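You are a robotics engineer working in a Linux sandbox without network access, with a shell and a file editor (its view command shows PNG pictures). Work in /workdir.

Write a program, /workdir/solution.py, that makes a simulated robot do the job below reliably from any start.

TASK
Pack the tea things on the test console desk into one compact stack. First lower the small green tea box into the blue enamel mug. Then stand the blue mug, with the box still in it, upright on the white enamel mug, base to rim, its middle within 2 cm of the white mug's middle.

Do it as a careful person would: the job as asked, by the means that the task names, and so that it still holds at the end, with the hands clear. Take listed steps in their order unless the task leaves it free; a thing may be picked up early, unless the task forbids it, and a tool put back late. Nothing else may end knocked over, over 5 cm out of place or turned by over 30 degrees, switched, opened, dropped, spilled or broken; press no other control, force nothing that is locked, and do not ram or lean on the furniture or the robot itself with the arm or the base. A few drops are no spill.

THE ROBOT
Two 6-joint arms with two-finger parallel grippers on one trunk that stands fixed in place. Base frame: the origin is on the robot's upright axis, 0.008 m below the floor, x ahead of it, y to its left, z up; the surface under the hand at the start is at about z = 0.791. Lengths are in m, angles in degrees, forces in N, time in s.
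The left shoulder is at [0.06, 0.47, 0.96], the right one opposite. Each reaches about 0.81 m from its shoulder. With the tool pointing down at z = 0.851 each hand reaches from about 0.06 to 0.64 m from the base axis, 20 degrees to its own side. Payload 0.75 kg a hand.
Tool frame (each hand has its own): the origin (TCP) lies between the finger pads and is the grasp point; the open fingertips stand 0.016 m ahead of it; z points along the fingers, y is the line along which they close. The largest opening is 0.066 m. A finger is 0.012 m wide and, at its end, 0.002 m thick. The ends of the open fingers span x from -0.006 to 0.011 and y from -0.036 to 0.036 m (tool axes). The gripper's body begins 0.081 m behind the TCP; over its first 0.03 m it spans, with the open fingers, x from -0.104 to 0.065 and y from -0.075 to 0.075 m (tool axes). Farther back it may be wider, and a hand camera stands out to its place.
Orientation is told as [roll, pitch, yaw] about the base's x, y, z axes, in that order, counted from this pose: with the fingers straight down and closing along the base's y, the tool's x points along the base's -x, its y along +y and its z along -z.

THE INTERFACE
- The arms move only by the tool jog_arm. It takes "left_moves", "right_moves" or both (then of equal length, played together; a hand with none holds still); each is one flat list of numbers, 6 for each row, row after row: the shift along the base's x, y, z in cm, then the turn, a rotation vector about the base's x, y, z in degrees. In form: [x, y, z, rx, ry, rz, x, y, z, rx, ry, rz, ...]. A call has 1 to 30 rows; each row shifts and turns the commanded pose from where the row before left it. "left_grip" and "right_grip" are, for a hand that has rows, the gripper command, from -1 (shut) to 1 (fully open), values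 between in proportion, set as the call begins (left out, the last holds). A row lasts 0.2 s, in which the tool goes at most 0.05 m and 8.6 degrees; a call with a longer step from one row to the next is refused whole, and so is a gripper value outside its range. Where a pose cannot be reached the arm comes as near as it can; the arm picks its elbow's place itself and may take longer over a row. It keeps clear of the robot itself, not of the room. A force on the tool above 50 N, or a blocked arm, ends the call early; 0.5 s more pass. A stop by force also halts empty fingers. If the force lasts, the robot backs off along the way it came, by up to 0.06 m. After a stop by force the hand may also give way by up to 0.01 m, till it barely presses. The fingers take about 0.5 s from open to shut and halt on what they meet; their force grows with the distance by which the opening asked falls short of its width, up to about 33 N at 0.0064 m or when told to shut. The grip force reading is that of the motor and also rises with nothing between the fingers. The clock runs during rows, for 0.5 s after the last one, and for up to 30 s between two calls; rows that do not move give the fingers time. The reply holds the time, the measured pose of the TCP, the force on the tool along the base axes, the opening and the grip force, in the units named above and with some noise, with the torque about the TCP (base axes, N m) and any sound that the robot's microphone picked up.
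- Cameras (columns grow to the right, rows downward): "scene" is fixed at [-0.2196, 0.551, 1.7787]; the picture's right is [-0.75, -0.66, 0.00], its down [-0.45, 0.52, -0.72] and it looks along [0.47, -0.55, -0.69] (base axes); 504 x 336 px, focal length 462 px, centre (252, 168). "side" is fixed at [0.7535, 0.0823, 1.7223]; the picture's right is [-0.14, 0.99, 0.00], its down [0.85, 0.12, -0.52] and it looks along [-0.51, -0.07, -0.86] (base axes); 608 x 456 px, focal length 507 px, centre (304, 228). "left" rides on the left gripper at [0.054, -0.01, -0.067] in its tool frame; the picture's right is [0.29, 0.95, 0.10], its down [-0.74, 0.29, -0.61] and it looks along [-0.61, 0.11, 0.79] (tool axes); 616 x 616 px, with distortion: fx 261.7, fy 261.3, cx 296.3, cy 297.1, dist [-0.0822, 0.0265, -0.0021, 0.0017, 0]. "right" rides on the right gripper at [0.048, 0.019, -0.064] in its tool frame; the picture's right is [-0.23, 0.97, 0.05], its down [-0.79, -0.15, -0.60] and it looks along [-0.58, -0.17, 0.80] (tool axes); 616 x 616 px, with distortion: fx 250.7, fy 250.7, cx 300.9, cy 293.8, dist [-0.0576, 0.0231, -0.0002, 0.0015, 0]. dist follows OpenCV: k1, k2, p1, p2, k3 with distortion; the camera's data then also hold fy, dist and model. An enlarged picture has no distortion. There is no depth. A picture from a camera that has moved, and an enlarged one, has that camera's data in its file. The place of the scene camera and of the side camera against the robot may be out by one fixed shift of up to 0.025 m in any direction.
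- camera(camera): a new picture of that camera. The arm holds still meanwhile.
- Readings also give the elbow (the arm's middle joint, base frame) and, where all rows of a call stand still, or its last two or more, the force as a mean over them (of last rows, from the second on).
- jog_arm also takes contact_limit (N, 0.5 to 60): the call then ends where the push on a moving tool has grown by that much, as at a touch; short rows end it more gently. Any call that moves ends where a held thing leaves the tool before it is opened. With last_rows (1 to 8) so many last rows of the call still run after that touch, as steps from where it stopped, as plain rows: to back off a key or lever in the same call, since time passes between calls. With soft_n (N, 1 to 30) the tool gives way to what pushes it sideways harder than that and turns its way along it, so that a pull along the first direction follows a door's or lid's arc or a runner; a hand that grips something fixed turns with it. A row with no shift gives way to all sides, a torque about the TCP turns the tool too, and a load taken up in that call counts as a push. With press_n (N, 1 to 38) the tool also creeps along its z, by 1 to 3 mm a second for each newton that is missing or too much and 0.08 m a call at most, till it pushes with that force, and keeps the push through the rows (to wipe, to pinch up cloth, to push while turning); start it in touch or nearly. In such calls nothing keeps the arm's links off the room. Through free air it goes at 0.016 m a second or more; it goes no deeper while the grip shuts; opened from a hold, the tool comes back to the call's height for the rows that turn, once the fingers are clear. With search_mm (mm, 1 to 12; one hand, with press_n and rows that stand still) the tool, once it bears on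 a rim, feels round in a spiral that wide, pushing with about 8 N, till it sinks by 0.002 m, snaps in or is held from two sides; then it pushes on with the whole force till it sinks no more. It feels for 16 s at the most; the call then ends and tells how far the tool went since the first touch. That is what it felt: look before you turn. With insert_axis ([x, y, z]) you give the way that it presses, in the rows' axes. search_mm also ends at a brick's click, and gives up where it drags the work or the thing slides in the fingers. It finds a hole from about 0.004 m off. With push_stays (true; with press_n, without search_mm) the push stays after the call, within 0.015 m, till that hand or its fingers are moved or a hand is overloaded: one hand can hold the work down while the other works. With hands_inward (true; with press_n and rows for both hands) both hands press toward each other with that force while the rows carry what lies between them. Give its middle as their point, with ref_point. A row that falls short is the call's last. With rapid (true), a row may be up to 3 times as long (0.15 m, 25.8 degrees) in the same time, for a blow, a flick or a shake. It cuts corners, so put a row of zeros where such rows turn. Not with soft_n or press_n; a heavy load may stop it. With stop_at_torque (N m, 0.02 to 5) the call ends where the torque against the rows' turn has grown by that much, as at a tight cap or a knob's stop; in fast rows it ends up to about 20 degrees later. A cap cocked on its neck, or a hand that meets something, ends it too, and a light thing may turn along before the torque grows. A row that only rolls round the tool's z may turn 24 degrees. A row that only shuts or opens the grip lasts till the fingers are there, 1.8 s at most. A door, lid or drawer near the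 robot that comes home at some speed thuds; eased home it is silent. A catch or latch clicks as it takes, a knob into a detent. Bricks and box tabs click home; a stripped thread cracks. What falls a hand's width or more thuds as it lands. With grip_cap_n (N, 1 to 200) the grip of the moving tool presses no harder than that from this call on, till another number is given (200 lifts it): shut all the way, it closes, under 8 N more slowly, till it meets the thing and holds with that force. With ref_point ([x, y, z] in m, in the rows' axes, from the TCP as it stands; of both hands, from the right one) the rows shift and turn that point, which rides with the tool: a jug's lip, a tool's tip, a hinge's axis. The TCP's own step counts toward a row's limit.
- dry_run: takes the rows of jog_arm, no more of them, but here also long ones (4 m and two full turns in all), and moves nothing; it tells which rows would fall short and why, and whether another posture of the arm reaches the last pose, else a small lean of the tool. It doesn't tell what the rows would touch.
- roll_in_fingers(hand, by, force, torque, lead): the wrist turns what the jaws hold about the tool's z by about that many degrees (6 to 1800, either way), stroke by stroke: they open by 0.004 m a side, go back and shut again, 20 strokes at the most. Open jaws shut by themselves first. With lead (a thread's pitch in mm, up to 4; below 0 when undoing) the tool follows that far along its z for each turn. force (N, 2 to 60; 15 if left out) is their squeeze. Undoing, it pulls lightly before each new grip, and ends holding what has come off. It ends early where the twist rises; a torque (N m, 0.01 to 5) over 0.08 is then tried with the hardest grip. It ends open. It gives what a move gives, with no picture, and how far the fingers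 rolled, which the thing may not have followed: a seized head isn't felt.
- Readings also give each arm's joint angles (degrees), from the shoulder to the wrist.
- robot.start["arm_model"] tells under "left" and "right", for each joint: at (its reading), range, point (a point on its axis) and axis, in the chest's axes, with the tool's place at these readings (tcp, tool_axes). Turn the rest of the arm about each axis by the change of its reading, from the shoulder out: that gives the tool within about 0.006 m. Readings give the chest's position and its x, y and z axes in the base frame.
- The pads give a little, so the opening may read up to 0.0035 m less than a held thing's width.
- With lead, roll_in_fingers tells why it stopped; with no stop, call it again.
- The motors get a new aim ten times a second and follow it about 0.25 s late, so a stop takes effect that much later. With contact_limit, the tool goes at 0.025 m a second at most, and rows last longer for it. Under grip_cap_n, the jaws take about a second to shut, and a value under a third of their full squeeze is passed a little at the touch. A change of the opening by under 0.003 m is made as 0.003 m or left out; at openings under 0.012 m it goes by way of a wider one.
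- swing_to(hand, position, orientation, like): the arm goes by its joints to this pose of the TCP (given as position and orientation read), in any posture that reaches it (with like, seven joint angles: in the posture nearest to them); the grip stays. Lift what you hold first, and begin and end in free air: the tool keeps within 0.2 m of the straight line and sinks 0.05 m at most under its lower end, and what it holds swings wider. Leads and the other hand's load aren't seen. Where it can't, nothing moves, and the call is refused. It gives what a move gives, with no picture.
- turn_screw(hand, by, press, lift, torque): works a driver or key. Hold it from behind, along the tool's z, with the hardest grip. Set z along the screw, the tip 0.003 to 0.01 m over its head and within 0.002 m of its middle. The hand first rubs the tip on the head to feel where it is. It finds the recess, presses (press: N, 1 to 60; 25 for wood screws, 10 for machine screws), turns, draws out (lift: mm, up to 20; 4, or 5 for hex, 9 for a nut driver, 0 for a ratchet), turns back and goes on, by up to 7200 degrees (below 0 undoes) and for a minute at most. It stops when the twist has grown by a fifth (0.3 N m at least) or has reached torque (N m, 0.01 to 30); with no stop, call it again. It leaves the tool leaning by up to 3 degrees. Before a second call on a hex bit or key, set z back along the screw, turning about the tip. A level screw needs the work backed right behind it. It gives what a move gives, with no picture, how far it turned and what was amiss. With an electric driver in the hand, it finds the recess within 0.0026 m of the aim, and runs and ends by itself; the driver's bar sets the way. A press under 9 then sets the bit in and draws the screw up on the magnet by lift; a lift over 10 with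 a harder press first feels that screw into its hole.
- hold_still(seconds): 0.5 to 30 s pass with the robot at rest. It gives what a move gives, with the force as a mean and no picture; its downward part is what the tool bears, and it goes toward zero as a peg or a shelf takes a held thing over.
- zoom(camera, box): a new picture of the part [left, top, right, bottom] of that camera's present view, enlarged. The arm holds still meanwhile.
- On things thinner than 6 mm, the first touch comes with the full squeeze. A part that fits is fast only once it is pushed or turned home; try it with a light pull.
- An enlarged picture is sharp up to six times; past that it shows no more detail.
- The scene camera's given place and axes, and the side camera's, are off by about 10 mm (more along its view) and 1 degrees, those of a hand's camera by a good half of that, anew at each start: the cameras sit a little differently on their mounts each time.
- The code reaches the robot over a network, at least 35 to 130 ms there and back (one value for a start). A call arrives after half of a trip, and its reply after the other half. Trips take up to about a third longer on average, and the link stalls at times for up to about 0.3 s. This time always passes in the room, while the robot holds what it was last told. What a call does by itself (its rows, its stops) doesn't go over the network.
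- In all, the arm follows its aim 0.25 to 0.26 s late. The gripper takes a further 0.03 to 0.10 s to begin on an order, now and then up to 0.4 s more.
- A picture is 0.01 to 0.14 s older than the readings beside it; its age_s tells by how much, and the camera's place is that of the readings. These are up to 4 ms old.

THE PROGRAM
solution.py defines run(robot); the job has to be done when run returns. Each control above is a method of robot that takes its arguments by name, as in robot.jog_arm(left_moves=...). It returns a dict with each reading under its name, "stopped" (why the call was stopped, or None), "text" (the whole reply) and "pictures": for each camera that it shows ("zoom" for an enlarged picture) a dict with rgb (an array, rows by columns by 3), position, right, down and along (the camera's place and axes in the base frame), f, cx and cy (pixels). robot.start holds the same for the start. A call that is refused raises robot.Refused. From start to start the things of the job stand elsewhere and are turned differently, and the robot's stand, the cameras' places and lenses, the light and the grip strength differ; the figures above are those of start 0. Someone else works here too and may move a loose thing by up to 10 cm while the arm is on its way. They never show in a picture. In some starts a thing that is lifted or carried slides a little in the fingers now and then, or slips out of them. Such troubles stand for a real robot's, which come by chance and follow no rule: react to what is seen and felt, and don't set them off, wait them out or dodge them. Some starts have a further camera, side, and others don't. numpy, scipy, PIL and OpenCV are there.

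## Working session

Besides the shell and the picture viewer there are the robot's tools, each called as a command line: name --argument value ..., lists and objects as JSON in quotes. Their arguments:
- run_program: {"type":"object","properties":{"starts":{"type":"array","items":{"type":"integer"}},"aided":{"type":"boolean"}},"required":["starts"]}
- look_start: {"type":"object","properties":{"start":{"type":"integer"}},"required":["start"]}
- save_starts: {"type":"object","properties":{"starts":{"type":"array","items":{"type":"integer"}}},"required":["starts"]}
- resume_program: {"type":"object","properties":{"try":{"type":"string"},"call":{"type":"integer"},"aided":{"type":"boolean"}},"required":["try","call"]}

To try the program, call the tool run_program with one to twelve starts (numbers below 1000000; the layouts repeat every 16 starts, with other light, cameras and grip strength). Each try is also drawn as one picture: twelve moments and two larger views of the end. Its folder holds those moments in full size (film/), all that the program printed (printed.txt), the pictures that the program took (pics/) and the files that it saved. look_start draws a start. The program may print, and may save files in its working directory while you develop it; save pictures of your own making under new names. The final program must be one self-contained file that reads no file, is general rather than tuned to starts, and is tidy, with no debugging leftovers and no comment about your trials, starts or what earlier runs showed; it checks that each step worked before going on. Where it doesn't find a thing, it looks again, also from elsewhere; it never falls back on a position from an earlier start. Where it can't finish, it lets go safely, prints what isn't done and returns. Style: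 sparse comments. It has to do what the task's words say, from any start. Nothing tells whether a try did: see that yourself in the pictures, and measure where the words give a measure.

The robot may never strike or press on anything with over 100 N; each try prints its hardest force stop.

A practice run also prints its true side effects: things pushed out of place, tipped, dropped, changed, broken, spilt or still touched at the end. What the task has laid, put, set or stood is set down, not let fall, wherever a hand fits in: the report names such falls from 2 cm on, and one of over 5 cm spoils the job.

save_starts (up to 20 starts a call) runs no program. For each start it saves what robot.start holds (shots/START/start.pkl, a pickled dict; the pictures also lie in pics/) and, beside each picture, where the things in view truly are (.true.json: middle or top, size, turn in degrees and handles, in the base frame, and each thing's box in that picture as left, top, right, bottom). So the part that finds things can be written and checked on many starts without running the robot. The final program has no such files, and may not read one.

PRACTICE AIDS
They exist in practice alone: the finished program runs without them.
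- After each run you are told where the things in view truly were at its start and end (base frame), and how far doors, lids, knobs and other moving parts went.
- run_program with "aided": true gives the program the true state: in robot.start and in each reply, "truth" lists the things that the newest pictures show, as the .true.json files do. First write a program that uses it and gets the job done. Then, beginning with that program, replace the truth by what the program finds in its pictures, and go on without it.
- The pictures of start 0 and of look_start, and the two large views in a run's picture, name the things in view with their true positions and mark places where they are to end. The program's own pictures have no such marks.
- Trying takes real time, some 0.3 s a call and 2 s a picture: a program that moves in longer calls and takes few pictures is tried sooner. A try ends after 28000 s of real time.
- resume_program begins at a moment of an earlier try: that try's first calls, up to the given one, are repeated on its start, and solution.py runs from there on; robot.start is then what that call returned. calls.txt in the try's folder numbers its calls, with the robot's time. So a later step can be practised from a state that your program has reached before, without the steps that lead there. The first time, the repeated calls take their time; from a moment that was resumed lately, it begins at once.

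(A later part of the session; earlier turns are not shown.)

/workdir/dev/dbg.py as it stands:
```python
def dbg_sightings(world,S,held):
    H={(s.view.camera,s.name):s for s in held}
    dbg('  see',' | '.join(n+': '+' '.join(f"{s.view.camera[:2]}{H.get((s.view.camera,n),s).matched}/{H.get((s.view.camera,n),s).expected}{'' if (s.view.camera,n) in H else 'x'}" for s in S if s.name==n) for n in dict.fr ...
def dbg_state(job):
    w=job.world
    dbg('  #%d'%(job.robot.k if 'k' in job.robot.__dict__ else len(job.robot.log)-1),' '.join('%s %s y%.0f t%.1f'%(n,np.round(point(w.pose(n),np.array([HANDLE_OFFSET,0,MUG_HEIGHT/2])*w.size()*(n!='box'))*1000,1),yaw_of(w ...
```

```bash
cd /workdir && ls && cat build.sh && wc -l src/*.py && grep -n "LOOKOUTS" -A4 src/d_motion.py | head -40
```

```text
__pycache__
build.sh
dev
pics
runs
shots
solution.py
src
start0
summ.py
cd /workdir
if [ "$1" = final ]; then cat src/*.py | grep -v '#D$' > solution.py; else cat src/*.py $1 dev/dbg.py dev/logger.py > solution.py; fi
python3 -m py_compile solution.py
  227 src/a_geometry.py
  259 src/b_vision.py
  463 src/c_world.py
  137 src/d_motion.py
  291 src/e_plan.py
  329 src/f_task.py
 1706 total
4:LOOKOUTS = np.array([[-45, -45, 130, 0, 65, 0], [-25, -35, 112, 0, 78, 25], [-65, -10, 88, 0, 88, -20],
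5-                     [15, -45, 130, 0, 80, 45]]) * DEG
6-STANDBYS = np.array(list(itertools.product((-72, -58, -45, -30, -10, 15), [-45], [130], [0], (40, 52, 65, 78), [0]))) * DEG
7-
8-
```

```bash
cd /workdir && cat src/f_task.py
```

```text
# ---------------------------------------------------------------- the job

LABELS = {"blue": "blue mug", "white": "white mug", "box": "tea box"}
STEPS = {"box": ("blue", box_grasps, box_goals), "blue": ("white", rim_grasps_beside_box, stack_goals)}
SQUEEZE = {"box": 9, "blue": 200}
PAUSES = {"blue": (RISE["box"], MUG_HEIGHT + 0.004, MUG_HEIGHT - 0.03), "white": (RISE["blue"], 0.027, 0.012), "desk": (0.045, 0.015)}
SHUT = 0.0012
RELAY_COST = 8


def box_in_mug(world):
    if not {"box", "blue"} <= set(world.things):
        return False
    centre = (inverse(world.pose("blue")) @ world.pose("box"))[:3, 3]
    return norm(centre[:2]) < 0.02 and 0 < centre[2] < (MUG_FLOOR + BOX_HALF[2]) * world.size() + 0.012


def stacked(world):
    if not {"blue", "white"} <= set(world.things):
        return False
    foot = world.pose("blue")[:3, 3] - world.pose("white")[:3, 3]
    return norm(foot[:2]) < 0.012 and abs(foot[2] - STACK_STEP * world.size()) < 0.008 and tilt_of(world.pose("blue")) < 7 * DEG


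class Job(Body):
    def __init__(self, robot):
        super().__init__(robot)
        self.away = set(HANDS)
        self.way_out = None
        self.least_opening = SHUT

    def missing(self):
        return [name for name in LABELS if name not in self.world.things]

    def find(self, views, name):
        """The enlarged pictures that bear out a guess at where a thing is, or None."""
        world, before = self.world, (self.world.x.copy(), self.world.P.copy())
        for finder in FINDERS[name]:
            for _ in finder(world, views, name):
                close = self.close_ups([name])
                if not world.observe(close, [name], trusted=False):
                    return close
                world.x, world.P = map(np.copy, before)
            world.forget(name)
        return None

    def search(self, views):
        """Look afresh for whatever is missing."""
        world = self.world
        if world.panel is None and not world.things:
            world.observe([view for view in views if view.camera in HANDS], ["fingers"])
        for name in self.missing():
            close = self.find(views, name)
            if close and name != "box":
                find_handle(world, close, name)
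            elif close and box_in_mug(world):
                world.put("box", world.pose("box"), spread(0.002, 0.002, 2, 3), "blue")
        dbg_state(self)  #D

    def survey(self):
        """Search from one lookout after another until everything is found."""
        world, at_first, earlier = self.world, self.world.panel is None, []
        for lookout in LOOKOUTS:
            if not self.missing() and (world.flasks or not at_first):
                return
            for hand in HANDS:
                earlier.append(self.whole[hand])
                post, other = mirrored(hand, lookout), world.tool(OTHER[hand])
                if hand not in self.away and room_at(world, hand, post[None], other[None])[0] > 0.04:
                    self.take_post(hand, post)
            views = self.pictures()
            self.search(views)
            if at_first and not self.missing():
                find_flasks(world, views + earlier)
                find_panel(world, views + earlier)
                find_clutter(world, views)
        if self.missing():
            raise Setback("the " + " and the ".join(map(LABELS.get, self.missing())) + " can't be seen")

    def survey_with_load(self, hand, aside):
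        """The load may hide what is missing, so it is carried aside if one look is not enough."""
        if self.missing():
            self.search(self.pictures())
        if self.missing():
            self.travel(hand, aside)
            self.survey()

    def watch(self, names):
        """Check on things in enlarged pictures and tell whether all are there; what stood and has gone is forgotten."""
        world = self.world
        names = [name for name in names if name in world.things]
        held, views = [name for name in names if world.things[name][0] in HANDS], self.close_ups(names)
        for name in names:
            world.loosen(name, spread(0.001, 0.001, 1.5, 1.5) if name in held else spread(0.0005, 0.0001, 0.1, 0.5))
        lost = [name for name in world.observe(views, names) if not regain(world, views, name)]
        for name in set(lost).difference(held):
            world.forget(name)
        lost and dbg("LOST", lost)  #D
        dbg_state(self)  #D
        return not lost

    def take_post(self, hand, post):
        if np.abs(post - self.joints(hand)).max() > 5 * DEG:
            self.sweep(hand, post)

    def stand_by(self, hand, route):
        """Bring the idle hand to where it is clear of the other's route and sees its lower end past its fingers."""
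        world, view, posts = self.world, self.whole[hand], mirrored(hand, STANDBYS)
        work = np.r_[min(route[[0, -1], :3, 3], key=lambda end: end[2])[:2], world.desk() + MUG_HEIGHT]
        pixels = view.pixels(point(inverse(world.arms[hand].forward(posts) @ world.mount(hand)), work))
        cost = norm(pixels / (2 * view.width, view.height) - (0.25, 0.22)).clip(0, 0.5)
        cost += 20 * (0.07 - room_at(world, hand, posts, route)).clip(0) + 0.1 * norm(posts - self.joints(hand))
        self.take_post(hand, posts[cost.argmin()])

    def travel(self, hand, goal):
        route = plan_route(self.world, hand, goal)
        self.stand_by(OTHER[hand], route)
        self.away.add(hand)
        self.follow(hand, self.joints_for(hand, route[1:]))

    def back_out(self, hand):
        if self.way_out is not None:
            self.settle(hand, self.way_out, 0.007)
            self.way_out = None

    def holds(self, hand):
        if not self.world.borne_by(hand):
            return False
        self.note(hand, self.robot.hold_still(seconds=1.5))
        return self.world.opening(hand) > self.least_opening

    def let_go(self, hand, by):
        """Open a little; fingers that are wedged in the mug take hold again and try higher up."""
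        wanted = min(self.world.opening(hand) + by, FULL_OPENING)
        for _ in range(3):
            self.grip(hand, wanted)
            if self.world.opening(hand) > wanted - 0.0022:
                return
            self.grip(hand, 0)
            self.line(hand, shifted(self.world.tool(hand), 0.005 * UP))
        raise Setback("the fingers do not open")

    def withdraw(self, hand):
        world, post = self.world, mirrored(hand, LOOKOUTS[0])
        if world.panel is not None:
            try:
                self.back_out(hand)
                self.travel(hand, world.arms[hand].forward(post))
            except Setback as trouble:
                print("Leaving upward instead:", trouble)
        if world.panel is None or np.abs(post - self.joints(hand)).max() > 15 * DEG:
            self.anchor(hand)
            self.sweep(hand, self.joints(hand) - (0, 10 * DEG, 0, 0, 0, 0), post)
        self.grip(hand, FULL_OPENING)
        self.away.discard(hand)
        self.way_out = None

    def free(self, hand):
        """Set down on the spot what is still held, and bring the hand back to its lookout."""
        world = self.world
        if self.holds(hand):
            height = min(apply(world.pose(name), thing_points(world, name))[:, 2].min() for name in world.borne_by(hand))
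            self.way_out = shifted(world.tool(hand), max(world.desk() + HOVER - height, 0) * UP)
            with contextlib.suppress(Setback):
                self.jog(hand, [shifted(self.command[hand], (world.desk() - height) * UP)], contact_limit=15)
        self.let_go(hand, RELEASE["blue"])
        world.forget(hand)
        self.withdraw(hand)

    def pick(self, hand, name, grasp):
        world = self.world

        def target(rise):
            return backed_off(world.pose(name) @ grasp.tool, rise)

        self.grip(hand, open_for(name, grasp))
        self.travel(hand, target(HOVER + 0.015))
        self.way_out = world.tool(hand)
        if not self.watch([other for other in world.things if 0.05 < norm(gap(world.pose(other), world.pose(name))[:2]) < 0.14]):
            raise Setback(f"something next to the {LABELS[name]} has moved")
        for rise in (0.032, 0.0, 0.0):
            if not self.watch(world.borne_by(name) if rise else [name]):
                raise Setback(f"the {LABELS[name]} is not as it was expected")
            dbg("pick err", gap(world.tool(hand), target(0)) * MM)  #D
            self.settle(hand, target(rise))
        dbg("pick end", gap(world.tool(hand), target(0)) * MM)  #D
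        if norm(gap(world.tool(hand), target(0))[:3]) > 0.008:
            raise Setback(f"the fingers did not get round the {LABELS[name]}")
        self.grip(hand, 0, grip_cap_n=SQUEEZE[name])
        dbg("width", world.opening(hand), round(grasp.width, 4), world.reading[hand + "_grip_force"])  #D
        self.least_opening = max(SHUT, grasp.width - 0.007)
        if not self.least_opening < world.opening(hand) < grasp.width + 0.007:
            raise Setback(f"the grasp missed the {LABELS[name]}")
        world.put(name, world.tool(hand) @ grasp.held, spread(0.003, 0.003, 4, 4), hand)

    def lift(self, hand, name):
        """Raise a held thing a little; an arm that can't is spared such a reach from then on."""
        world, arm = self.world, self.world.arms[hand]
        self.way_out = backed_off(world.tool(hand), 0.04)
        for _ in range(2):
            try:
                self.line(hand, self.way_out)
            except Setback:
                if not self.holds(hand):
                    raise
            if gap(self.way_out, world.tool(hand))[2] < 0.025:
                return
        arm.easy_reach = min(arm.easy_reach, arm.reach(self.way_out) - 0.11)
        raise Setback(f"the {hand} arm can't lift the {LABELS[name]} this far out")

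    def sits_well(self, hand, name, grasp):
        """Whether a held thing shows, and the pads are still well below its upper edge."""
        if not self.watch([name]):
            return False
        pad = point(inverse(self.world.pose(name)) @ self.world.tool(hand), PAD)
        dbg("held", gap(inverse(self.world.tool(hand)) @ self.world.pose(name), grasp.held) * MM, (pad - point(inverse(grasp.held), PAD)) * 1000, self.world.opening(hand))  #D
        return pad[2] < point(inverse(grasp.held), PAD)[2] + 0.011

    def place(self, hand, name, support, goals, goal_costs):
        world = self.world

        def held():
            return inverse(world.tool(hand)) @ world.pose(name)

        def target(rise):
            return shifted(world.base(support) @ seat @ inverse(held()), rise * UP)

        def error():
            return gap(world.pose(name), world.base(support) @ seat)

        costs = carry_costs(world, hand, name, held(), goals) + goal_costs
        if not np.isfinite(costs.min()):
            raise Setback(f"the {LABELS[name]} can't be set down with this hold")
        seat = inverse(world.base(support)) @ goals[costs.argmin()]
        self.travel(hand, target(PAUSES[support][0]))
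        self.way_out = world.tool(hand)
        for rise in PAUSES[support][:-1]:
            for tolerance in (0.003, 0.003, 0.004, 0.005):
                self.settle(hand, target(rise))
                if not self.watch([name, support]) and support != "desk":
                    raise Setback(f"the {LABELS[name]} or the {LABELS[support]} is not where it was expected")
                dbg("place err", error() * MM, world.opening(hand))  #D
                if norm(error()[:2]) + 0.03 * norm(error()[3:5]) < tolerance:
                    break
            else:
                raise Setback(f"the {LABELS[name]} can't be brought over its place")
        self.settle(hand, target(PAUSES[support][-1]))
        lowest = release_height(world, held(), world.opening(hand)) if support == "blue" else -1
        for push in (0.002, 0.004, 0.006, None):
            self.watch([name])
            dbg("final err", error() * MM, round(lowest, 4))  #D
            if error()[2] < max(lowest, 0) + 0.004 and norm(error()[:2]) < 0.008:
                break
            if push is None or norm(error()[3:5]) > 12 * DEG:
                raise Setback(f"the {LABELS[name]} does not go down into its place")
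            self.line(hand, target(max(lowest, -push)), 0.006)
        self.let_go(hand, RELEASE[name])
        world.put(name, world.base(support) @ seat, spread(0.003, 0.003, 3, 4), "blue" if support == "blue" else "desk")
        self.way_out = backed_off(world.tool(hand), HOVER)

    def choose(self, name, grasps, goals):
        """The plan for a thing, and the poses on the desk to stop at if it is more easily moved in two goes."""
        world = self.world
        plan = plan_transfer(world, name, grasps, *goals)
        if plan.cost > RELAY_COST + 4:
            stops = desk_goals(world, self.pictures(), name, world.pose(name), grasps, *goals)
            relay = plan_transfer(world, name, grasps, *stops)
            dbg("relay", plan.cost, relay.cost, gap(relay.goal, world.pose(name) @ relay.grasp.tool @ relay.grasp.held) * MM)  #D
            if relay.cost + RELAY_COST < plan.cost:
                return relay, stops
        if not np.isfinite(plan.cost):
            raise Setback(f"no safe way to move the {LABELS[name]} was found")
        return plan, None

    def move(self, name):
        world, (support, grasps_of, goals_of) = self.world, STEPS[name]
        grasps, goals = grasps_of(world), goals_of(world)
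        (_, hand, grasp, _), stops = self.choose(name, grasps, goals)
        dbg("plan", name, hand, bool(stops), round(np.arccos(-(world.pose(name) @ grasp.tool)[2, 2]) / DEG), round(grasp.cost, 1))  #D
        self.pick(hand, name, grasp)
        self.lift(hand, name)
        origin, aside = world.pose(name), shifted(self.way_out, HOVER * UP)
        for tries_left in reversed(range(7)):
            try:
                self.back_out(hand)
                if tries_left < 3:
                    print(f"Putting the {LABELS[name]} down for a new hold.")
                    self.place(hand, name, "desk", *desk_goals(world, self.pictures(), name, origin, grasps, *goals))
                elif not self.sits_well(hand, name, grasp):
                    print(f"The {LABELS[name]} has slid in the fingers and is put back.")
                    self.place(hand, name, "desk", origin[None], 0)
                elif stops:
                    self.place(hand, name, "desk", *stops)
                else:
                    self.survey_with_load(hand, aside)
                    self.place(hand, name, support, *goals_of(world))
                break
            except Setback as trouble:
                if not (tries_left and self.holds(hand)):
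                    raise
                print("Trying again:", trouble)
                world.loosen(support, spread(0.003, 0, 0, 0))
                dbg("RETRY", trouble)  #D
        self.withdraw(hand)
        self.watch(["blue", "box"])

    def work(self):
        stalls = 0
        for tries_left in reversed(range(16)):
            try:
                for hand in sorted(self.away):
                    self.free(hand)
                if stalls > 2:
                    return
                self.survey()
                if box_in_mug(self.world) and stacked(self.world) or tries_left < 2 or self.halts > 14:
                    return
                self.move("blue" if box_in_mug(self.world) else "box")
            except (Setback, self.robot.Refused, ValueError, cv2.error) as trouble:
                print("Starting over:", trouble)
                dbg("SETBACK", trouble)  #D
                stalls += not self.away


def run(robot):
    job = Job(robot)
    job.work()
    for done, result in ((box_in_mug, "the tea box is in the blue mug"), (stacked, "the blue mug stands on the white mug")):
        print("Done:" if done(job.world) else "Not done:", result)
```

```bash
cd /workdir && cat src/d_motion.py src/e_plan.py
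```

```text
# ---------------------------------------------------------------- moving and looking

FRICTION = np.array([0.15, 0.95, 0.55, 0.1, 0.25, 0.1]) * DEG
LOOKOUTS = np.array([[-45, -45, 130, 0, 65, 0], [-25, -35, 112, 0, 78, 25], [-65, -10, 88, 0, 88, -20],
                     [15, -45, 130, 0, 80, 45]]) * DEG
STANDBYS = np.array(list(itertools.product((-72, -58, -45, -30, -10, 15), [-45], [130], [0], (40, 52, 65, 78), [0]))) * DEG


class Setback(Exception):
    """A step did not go as planned."""


def mirrored(hand, postures):
    return postures * np.where([1, 0, 0, 1, 0, 1], SIDE[hand], 1)


class Body:
    """The robot's arms and cameras, worked through the estimate of the scene."""

    def __init__(self, robot):
        self.robot, self.world = robot, World(robot.start)
        self.whole = {camera: View(camera, picture) for camera, picture in robot.start["pictures"].items()}
        self.command = {hand: read_pose(robot.start, hand) for hand in HANDS}
        self.lag = {hand: np.array([-FRICTION, FRICTION]) for hand in HANDS}
        self.halts = 0

    def joints(self, hand):
        return self.world.arms[hand].solve(read_pose(self.world.reading, hand))[0]

    def note(self, hand, reading):
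        before = self.joints(hand)
        self.world.reading = reading
        travel = min(1.0, np.abs(self.joints(hand) - before).max() / (30 * DEG))
        self.world.loosen(hand + " joints", np.array([0.05, 0.05, 0.1, 0.3, 0.3, 0.2, 0, 0]) * DEG * np.sqrt(travel))
        self.world.loosen(hand + " play", PLAY * np.sqrt(0.1 + travel))

    def jog(self, hand, poses, **options):
        rows = []
        for pose in poses:
            step = gap(pose, self.command[hand])
            parts = int(max(norm(step[:3]) / 0.045, norm(step[3:]) / (8 * DEG))) + 1
            rows += [np.r_[step[:3] * 100, step[3:] / DEG] / parts] * parts
            self.command[hand] = pose
        for first in range(0, len(rows), 30):
            reply = self.robot.jog_arm(**{hand + "_moves": np.ravel(rows[first:first + 30]).tolist()}, **options)
            self.note(hand, reply)
            if reply["stopped"] or "out of reach" in reply["text"]:
                self.anchor(hand)
                self.halts += 1
                raise Setback(reply["stopped"] or "the arm fell short")

    def follow(self, hand, path):
        """Go along joint readings, leading each joint by the lag that its friction causes."""
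        lag, start = self.lag[hand], self.joints(hand)
        senses, trail = [], start
        for q in path:
            trail = np.clip(trail, q - 0.06 * DEG, q + 0.06 * DEG)
            senses.append((q - trail) / (0.06 * DEG))
        aims = np.array(path) + lag.mean(0) + np.array(senses) * (lag[1] - lag[0]) / 2
        self.jog(hand, self.world.arms[hand].forward(np.r_[aims, aims[-1:], aims[-1:]]))
        end = self.joints(hand)
        for j in np.flatnonzero(np.abs(senses[-1]) > 0.99):
            side = int(senses[-1][j] > 0)
            short = np.clip(path[-1][j] - end[j], -0.7 * DEG, 0.7 * DEG)
            lag[side, j] += 0.8 * short
            lag[1 - side, j] += 0.3 * short
        lag[:] = lag.mean(0) + np.outer((-0.5, 0.5), np.clip(lag[1] - lag[0], 0.6 * FRICTION, 3.5 * FRICTION))

    def joints_for(self, hand, poses):
        """The joint readings at which the tool truly has these poses."""
        play = self.world.value(hand + " play")
        q, spare = self.world.arms[hand].solve(np.array([nudge(pose, -play) for pose in poses]))
        if spare.min() < 0.002:
            raise Setback("a place is out of reach")
        return np.array([each - self.world.joint_error(hand, each) for each in q])

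    def line(self, hand, target, step=0.02):
        start = self.world.tool(hand)
        way = gap(target, start)
        count = int(max(norm(way[:3]), 0.2 * norm(way[3:])) / step) + 1
        self.follow(hand, self.joints_for(hand, [nudge(start, way * (k + 1) / count) for k in range(count)]))

    def sweep(self, hand, *goals):
        path = [self.joints(hand)]
        for goal in goals:
            count = int(np.max(np.abs(goal - path[-1]) / (np.array([3.5, 4, 5, 7, 6, 8]) * DEG))) + 1
            path += list(np.linspace(path[-1], goal, count + 1)[1:])
        self.follow(hand, path[1:])

    def settle(self, hand, target, tolerance=0.0012):
        for _ in range(5):
            error = gap(target, self.world.tool(hand))
            if norm(error[:3]) + 0.05 * norm(error[3:]) < tolerance:
                break
            self.line(hand, target)

    def anchor(self, hand):
        """Give the arm an absolute command where it stands, so that its command is known."""
        pose = self.command[hand] = self.world.arms[hand].forward(self.joints(hand) + self.lag[hand].mean(0))
        angles = Rotation.from_matrix(pose[:3, :3] @ TOOL_DOWN).as_euler("xyz", degrees=True)
        with contextlib.suppress(self.robot.Refused):
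            self.note(hand, self.robot.swing_to(hand=hand, position=pose[:3, 3].tolist(), orientation=angles.tolist(),
                                                like=list(self.world.reading[hand + "_joint angles"])))

    def grip(self, hand, opening, **options):
        order = float(np.clip(2 * opening / FULL_OPENING - 1, -1, 1))
        self.jog(hand, [self.command[hand]] * 7, **{hand + "_grip": order}, **options)

    def picture(self, camera):
        self.whole[camera] = View(camera, self.robot.camera(camera=camera)["pictures"][camera])
        return self.whole[camera]

    def pictures(self):
        return [self.picture(camera) for camera in list(self.whole)]

    def close_up(self, camera, names):
        """An enlarged picture of the things, or None where this camera has them out of view."""
        world, whole = self.world, self.whole[camera]
        eye = world.tool(camera) @ world.mount(camera) if camera in HANDS else world.camera(whole)
        hulls = [apply(inverse(eye) @ world.pose(name), BOX_VERTICES * 1.3 if name == "box" else
                       np.r_[ring(0.06, 0, 12), ring(0.085, 0.075, 12), ring(0.06, 0.1, 12)]) for name in names]
        pixels = [p for p in map(whole.pixels, hulls) if whole.shows(p).mean() > 0.25]
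        if not pixels:
            return None
        limit = np.array([whole.width, whole.height])
        pixels = np.concatenate(pixels).clip(0, limit)
        share = max((np.ptp(pixels, axis=0) / limit).max(), 1 / 6)
        if share > 0.7:
            return self.picture(camera)
        corner = np.clip((pixels.min(0) + pixels.max(0) - share * limit) / 2, 0, (1 - share) * limit)
        box = [int(v) for v in np.r_[corner, corner + share * limit]]
        return View(camera, self.robot.zoom(camera=camera, box=box)["pictures"]["zoom"])

    def close_ups(self, names):
        return [view for view in (self.close_up(camera, names) for camera in self.whole) if view]


# ---------------------------------------------------------------- planning

CLUTTER_HEIGHT = 0.03
PAD = np.array([0.002, 0.0, 0.009])
BOX_DEPTHS, RIM_DEPTH = (0.0173, 0.024), 0.018
ROOM = {"box": 0.022, "blue": 0.013}
RELEASE = {"box": 0.007, "blue": 0.012}
RISE = {"box": MUG_HEIGHT + 0.032, "blue": 0.052}
HOVER = 0.05

PALM_POINTS = np.concatenate([solid.points(step) for solid, step in zip(PALM, (0.045, 0.05, 0.07))])
FOREARM_POINTS = LINK.points(0.1)
MUG_POINTS = np.r_[ring(WALL_OUTER, 0, 10), ring(RIM_RADIUS, MUG_HEIGHT, 10), HANDLE[2::2]]
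BOX_FLIPS = [frame()] + [frame(R=about(axis, np.pi)) for axis in range(3)]

# tool: the tool in the thing's axes before it shuts; held: the thing in the tool's axes after it.
Grasp = namedtuple("Grasp", "tool held width cost")
Plan = namedtuple("Plan", "cost hand grasp goal")


def finger_points(opening, count=5):
    finger = np.r_[np.linspace(FINGER_TIP, FINGER_KNEE, count).reshape(-1, 3), FINGER_ROOT] + (0, opening / 2, 0)
    return np.r_[finger, finger * (1, -1, 1)]


def open_for(name, grasp):
    return min(grasp.width + ROOM[name], FULL_OPENING)


def arm_points(world, hand, tools, extra=np.zeros((0, 3))):
    """Points on the hand's body and the forearm, and extra ones that ride with the tool."""
    arm = world.arms[hand]
    local = np.r_[PALM_POINTS, apply(world.mount(hand), HAND_CAMERA.hull.points), extra]
    return np.concatenate([apply(tools, local), apply(arm.links(arm.solve(tools)[0])[1], FOREARM_POINTS)], -2)


def thing_points(world, name):
    return (corners(-BOX_HALF, BOX_HALF) if name == "box" else MUG_POINTS) * world.size(name)


def box_distance(world, points):
    pose = world.pose("box")
    return (np.abs((points - pose[:3, 3]) @ pose[:3, :3]) - BOX_HALF * world.size("box")).max(-1)


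def clearance(world, points, things, floor=CLUTTER_HEIGHT):
    """Least distance of each set of points from the furniture, the flask and the named things."""
    size = world.size()

    def upright(foot, radius, height):
        return np.maximum(norm(points[..., :2] - foot[:2]) - radius * size, points[..., 2] - foot[2] - height * size)

    gaps = [points[..., 2] - world.desk() - floor, (world.panel[:3, 3] - points) @ world.panel[:3, 0], STAND.distance(points)]
    gaps += [upright(foot, FLASK_RADIUS, FLASK_HEIGHT) for foot in world.flasks]
    for name in things:
        pose = world.pose(name)
        if name == "box":
            gaps.append(box_distance(world, points))
        else:
            gaps += [upright(pose[:3, 3], RIM_RADIUS, MUG_HEIGHT), upright(point(pose, (0.064 * size, 0, 0)), 0.017, 0.078)]
    return np.min(gaps, axis=(0, -1))


def barrier(value, easy, hard):
    """A cost that begins where a value falls under `easy` and forbids going under `hard`."""
    return np.where(value < hard, np.inf, np.maximum((easy - value) / (easy - hard), 0) ** 2)


def backed_off(tool, rise):
    way = UP - tool[..., :3, 2]
    return shifted(tool, rise * way / way[..., 2:].clip(1))


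def posture_cost(world, hand, tools, things):
    """Cost of being near full stretch, a joint limit or an obstacle, and of a flat-lying tool."""
    arm = world.arms[hand]
    q, spare = arm.solve(tools)
    slack = np.minimum(q - arm.limits[:, 0], arm.limits[:, 1] - q).min(-1)
    cost = 14 * barrier(spare, 0.07, 0.01) + 3 * barrier(slack, 25 * DEG, 8 * DEG) + 2 * barrier(q[..., 4], 35 * DEG, 12 * DEG)
    cost += 4 * barrier(-tools[..., 2, 2], 1.05, 0.5) + 2000 * (arm.reach(tools) - arm.easy_reach).clip(0) ** 2
    able = np.isfinite(cost)
    points = arm_points(world, hand, tools[able])
    cost[able] += 14 * barrier(clearance(world, points, things, 0.015), 0.03, 0.002)
    cost[able] += 3 * barrier(points[..., 2].min(-1) - world.desk(), 0.12, 0.015)
    return cost


def pick_costs(world, hand, name, grasps, starts, things):
    """Cost of each grasp (rows) of a thing at each pose (columns), with the arm clear of the given things."""
    tools = starts @ np.array([[grasp.tool] for grasp in grasps])
    cost = np.maximum(*(posture_cost(world, hand, backed_off(tools, rise), things) for rise in (0, HOVER)))
    able = np.nonzero(np.isfinite(cost))
    fingers = apply(tools[able], np.array([finger_points(open_for(name, grasp)) for grasp in grasps])[able[0]])
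    cost[able] += 6 * barrier(clearance(world, fingers, world.apart_from(name), -0.01), 0.015, -0.002)
    return cost + [[grasp.cost] for grasp in grasps]


def place_costs(world, hand, name, helds, goals):
    """Cost of each way of holding a thing (rows) at each goal (columns)."""
    tools = goals @ inverse(np.array(helds))[:, None]
    return np.maximum(*(posture_cost(world, hand, shifted(tools, rise * UP), world.apart_from(name)) for rise in (0, RISE[name])))


def carry_costs(world, hand, name, held, goals):
    """Cost of bringing a thing from where it is to each goal, with this hold."""
    q = world.arms[hand].solve(np.r_[world.pose(name)[None], goals] @ inverse(held))[0]
    return place_costs(world, hand, name, [held], goals)[0] + 0.2 * np.abs(q[1:] - q[0]).max(1) ** 2


def onward_costs(world, name, grasps, starts, goals, goal_costs):
    """Cost of taking a thing with each grasp (rows) from each pose (columns) to its best goal."""
    helds = [grasp.held for grasp in grasps]
    return np.minimum(*(pick_costs(world, hand, name, grasps, starts, world.apart_from(name))
                        + (place_costs(world, hand, name, helds, goals) + goal_costs).min(1, keepdims=True) for hand in HANDS))


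def plan_transfer(world, name, grasps, goals, goal_costs):
    plans = []
    for grasp in (grasp for grasp in grasps if (world.pose(name) @ grasp.tool)[2, 2] < -0.4):
        variants = askew_grasps(world, grasp) if name == "box" else [grasp]
        for hand in HANDS:
            pick = pick_costs(world, hand, name, variants, world.pose(name), world.things)
            place = carry_costs(world, hand, name, grasp.held, goals) + goal_costs
            plans.append(Plan(pick.min() + place.min(), hand, variants[pick.argmin()], goals[place.argmin()]))
    return min(plans, key=lambda plan: plan.cost)


def pinch(contact, closing, pitch):
    """The tool pose with the pads at a point, closing along a line and leaning about it."""
    across = unit(np.cross(closing, -UP))
    R = np.stack([across, closing, np.cross(across, closing)], 1) @ about(1, pitch)
    return frame(contact - R @ PAD, R)


def release_height(world, held, width):
    """How far over the mug's floor the box is when the fingers, deeper in it, could not open."""
    size = world.size()
    fingers = apply(inverse(held), finger_points(width + RELEASE["box"], 60)) / size + (MUG_FLOOR + BOX_HALF[2]) * UP
    return size * (MUG_HEIGHT - fingers[norm(fingers[:, :2]) > WALL_INNER - 0.0028, 2].min(initial=1))


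def box_grasps(world):
    """Grasps near either end of the box, and across its middle to turn it where it lies."""
    half, grasps = BOX_HALF * world.size("box"), []
    for axis, degrees in itertools.product((0, 1), [*range(-56, 57, 7), -90, 90]):
        at_end, width = abs(degrees) < 90, 2 * half[axis]
        depth = BOX_DEPTHS[axis] * np.cos(degrees * DEG)
        tool = pinch(at_end * (half[2] - depth) * UP, np.eye(3)[axis], degrees * DEG)
        cost = 3 * (axis == 0) + 4 * barrier(-release_height(world, inverse(tool), width) * at_end, 0, -0.016)
        grasps += [Grasp(flip @ tool, inverse(tool), width, cost) for flip in BOX_FLIPS]
    return grasps


def askew_grasps(world, grasp):
    """Variants of a grasp for tight places; the less flat the pads lie on the box, the worse they hold."""
    pose, fingers = world.pose("box"), finger_points(open_for("box", grasp), 12)
    roll, twist = np.array(list(itertools.product((0, -6, 6, -13, 13), (0, -10, 10, -20, 20)))).T
    twists = Rotation.from_rotvec(np.outer(twist, (pose @ grasp.tool)[2, :3]), degrees=True).as_matrix()
    tools = grasp.tool @ frame(PAD, about(0, roll * DEG) @ twists) @ frame(-PAD)
    for _ in range(3):
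        gaps = box_distance(world, apply(pose @ tools, fingers)).reshape(len(tools), 2, -1).min(-1)
        tools = tools @ frame(np.diff(gaps) * (0, 0.5, 0))
    slants = grasp.tool[:3, 1] @ tools[:, :3, :3] / DEG
    costs = grasp.cost + slants ** 2 @ (0.015, 0, 0.05) + 6 * barrier(gaps.mean(1), 0.009, 0.002)
    return [Grasp(tool, inverse(tool) @ grasp.tool @ grasp.held, grasp.width, cost) for tool, cost in zip(tools, costs)]


def rim_pinch(size, sign, pitch):
    """The tool, in a mug's axes, shut as far as the curved wall lets it; and its opening then."""
    tool = pinch((MUG_HEIGHT * size - RIM_DEPTH * np.cos(pitch) ** 2) * UP, np.array([sign, 0.0, 0.0]), pitch)
    edges = np.linspace(FINGER_TIP[:2], FINGER_KNEE[:2], 20)
    face = apply(tool, np.linspace(edges[:, 0], edges[:, 1], 5).reshape(-1, 3))
    face = face[face[:, 2] < MUG_HEIGHT * size]
    shifts = np.linspace(-0.02, 0.02, 41)
    along, toe = face[:, 1] + shifts[:, None], np.abs(face[:, 0])
    inner = (np.sqrt(np.maximum((WALL_INNER * size) ** 2 - along ** 2, 0)) + toe).min(1)
    outer = (np.sqrt(np.maximum((WALL_OUTER * size) ** 2 - along ** 2, 0)) - toe).max(1)
    k = (outer - inner).argmin()
    return shifted(tool, ((inner[k] + outer[k]) / 2, shifts[k], 0)), outer[k] - inner[k]


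def rim_grasps(world, angles):
    """Grasps of the blue mug's wall, at these angles from its handle."""
    pinches = [rim_pinch(world.size(), sign, pitch) for sign in (1, -1) for pitch in np.arange(-45, 46, 9) * DEG]
    grasps = []
    for angle, (tool, width) in itertools.product(angles, pinches):
        tool = frame(R=about(2, angle)) @ tool
        to_handle = norm(apply(tool, finger_points(width + ROOM["blue"], 8))[:, None] - HANDLE * world.size()).min()
        grasps.append(Grasp(tool, inverse(tool), width, 3 * barrier(to_handle, 0.035, 0.014) + 300 * width))
    return grasps


def rim_grasps_beside_box(world):
    blue, grasps = world.pose("blue"), []
    for grasp in rim_grasps(world, yaw_of(inverse(blue) @ world.pose("box")) + np.array([78, 90, 102, -78, -90, -102]) * DEG):
        room = box_distance(world, apply(blue @ grasp.tool, finger_points(grasp.width + ROOM["blue"], 12))).min()
        grasps.append(grasp._replace(cost=grasp.cost + 8 * barrier(room, 0.004, -0.02)))
    return grasps


def stack_goals(world):
    """Poses of the blue mug on the white one; with the handles in line, so are the mugs' middles."""
    turns = np.arange(-48, 49, 12) * DEG
    return world.pose("white") @ frame(STACK_STEP * world.size() * UP, about(2, turns)), 4 * turns ** 2


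def box_goals(world):
    """Poses of the box in the blue mug, rated by how well the mug can be taken beside it afterwards."""
    blue, angles = world.pose("blue"), np.arange(24) * 15 * DEG
    later = onward_costs(world, "blue", rim_grasps(world, angles + np.pi / 2), blue[None], *stack_goals(world))
    centre = (MUG_FLOOR * world.size() + BOX_HALF[2] * world.size("box")) * UP
    return blue @ frame(centre, about(2, angles)), np.tile(later.reshape(2, 12, -1).min((0, 2)).clip(None, 14), 2)


def desk_spots(world):
    """Spots between the things that were found, and so surely on the desk."""
    axes = about(2, yaw_of(world.panel))[:2, :2]
    known = np.array([world.pose(name)[:3, 3] for name in world.things] + world.flasks + [world.panel[:3, 3]])[:, :2] @ axes
    ticks = [np.arange(low + 0.02, high, 0.05) for low, high in zip(known.min(0), known.max(0))]
    return [axes @ spot for spot in itertools.product(*ticks)]


def desk_goals(world, views, name, origin, grasps, goals, goal_costs):
    """Poses on the bare desk, rated by the way from a thing's origin and the way on to its goals."""
    points, turns, poses, costs = thing_points(world, name), np.arange(-150, 181, 30) * DEG, [], []
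    find_clutter(world, views)
    clutter = cKDTree(desk_grid(CLUTTER_STEP)[world.clutter > 0] + (world.desk() + CLUTTER_HEIGHT / 2) * UP)
    faces = [levelled(origin[:3, :3])] + ([np.eye(3)] if origin[2, 2] < 0.7 else [])
    for spot, face in itertools.product([origin[:2, 3]] + desk_spots(world), faces):
        turned = frame((*spot, world.desk() - (points @ face[2]).min()), about(2, turns) @ face)
        room = clearance(world, apply(turned, points), world.apart_from(name), -1)
        cost = 5 * barrier(room, 0.04, 0.008) + 8 * barrier(clutter.query(apply(turned, points))[0].min(1), 0.04, 0.018)
        if np.isfinite(cost).any():
            cost += onward_costs(world, name, grasps, turned, goals, goal_costs).min(0)
        poses.append(turned)
        costs.append(cost + 20 * norm(spot - origin[:2, 3]) + 0.7 * np.abs(turns))
    return np.concatenate(poses), np.concatenate(costs)


def plan_route(world, hand, goal):
    """Tool poses along the clearest of some arched ways to a goal; a load stays level if the arm allows."""
    arm, start, load = world.arms[hand], world.tool(hand), world.borne_by(hand)
    first, last = arm.solve(np.array([start, goal]))[0]
    count = int(np.clip(12 + 40 * norm(goal[:3, 3] - start[:3, 3]) + 4 * np.abs(last - first).max(), 12, 27))
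    share = np.linspace(0, 1, count)[:, None]
    progress = share * share * (3 - 2 * share)
    arch = np.sin(np.pi * share) * min(1, norm(gap(goal, start) * (10, 10, 10, 1, 1, 1)))
    sideways = unit(np.cross(UP, goal[:3, 3] - start[:3, 3]))
    riding = [apply(inverse(start) @ world.pose(name), thing_points(world, name)) for name in load]
    riding = np.concatenate(riding + [finger_points(world.opening(hand))])

    def cost(route):
        q, spare = arm.solve(route)
        if np.abs(np.diff(q, axis=0)).max() > 45 * DEG or spare.min() < min(0.02, spare[0], spare[-1]) - 0.003:
            return np.inf
        points = arm_points(world, hand, route, riding)
        clear = clearance(world, points, world.apart_from(hand))
        if (q < arm.limits[:, 0]).any() or (q > arm.limits[:, 1]).any() or clear.min() < min(0.004, clear[0], clear[-1]) - 0.004:
            return np.inf
        # Someone may have moved a mug, so the way is best kept above the mugs' height.
        steps, low = np.diff(route[:, :3, 3], axis=0), (world.desk() + MUG_HEIGHT + 0.02 - points[1:, :, 2].min(1)).clip(0)
        return (norm(steps).sum() + 200 * low @ norm(steps[:, :2]) - 100 * min(clear.min(), 0.015)
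                + 2500 * np.mean((0.045 - clear).clip(0) ** 2 + (0.045 - spare).clip(0) ** 2))

    for shift_delay, turn_delay, levelling in ((1, 1, 1), (1, 3, 1), (2, 4, 1), (1, 0.5, 1), (1, 1, 0.4)):
        straight = start[:3, 3] + progress ** shift_delay * (goal[:3, 3] - start[:3, 3])
        R = arm.forward(first + progress ** turn_delay * (last - first))[:, :3, :3]
        if load:
            ups = unit(start[2, :3] + progress ** turn_delay * (goal[2, :3] - start[2, :3]))
            R = np.array([turn(levelling * np.cross(each @ up, UP)) @ each for each, up in zip(R, ups)])
        routes = [frame(straight + arch * (up * UP + side * sideways - back * world.panel[:3, 0]), R)
                  for up in (0, 0.03, 0.06, 0.1, 0.15, 0.22) for side in (0, -0.04, 0.04, -0.1, 0.1) for back in (0, 0.04, 0.1)]
        best = min(routes, key=cost)
        if np.isfinite(cost(best)):
            dbg("route", hand, turn_delay, clearance(world, arm_points(world, hand, best, riding), world.apart_from(hand))[::2].round(3) * 1000)  #D
            return best
    raise Setback("no clear way was found")


def room_at(world, hand, posts, route):
    """How clear an idle arm is in each posture of the furniture and of the other arm on its route."""
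    def cloud(hand, tools):
        return arm_points(world, hand, tools, np.r_[finger_points(FULL_OPENING), ring(0.08, 0.03, 8)])

    tools = world.arms[hand].forward(posts)
    room = cKDTree(cloud(OTHER[hand], route).reshape(-1, 3)).query(cloud(hand, tools), distance_upper_bound=0.1)[0].min(-1)
    if world.panel is None:
        return room
    return np.minimum(room, clearance(world, arm_points(world, hand, tools, finger_points(FULL_OPENING)), world.things))
```

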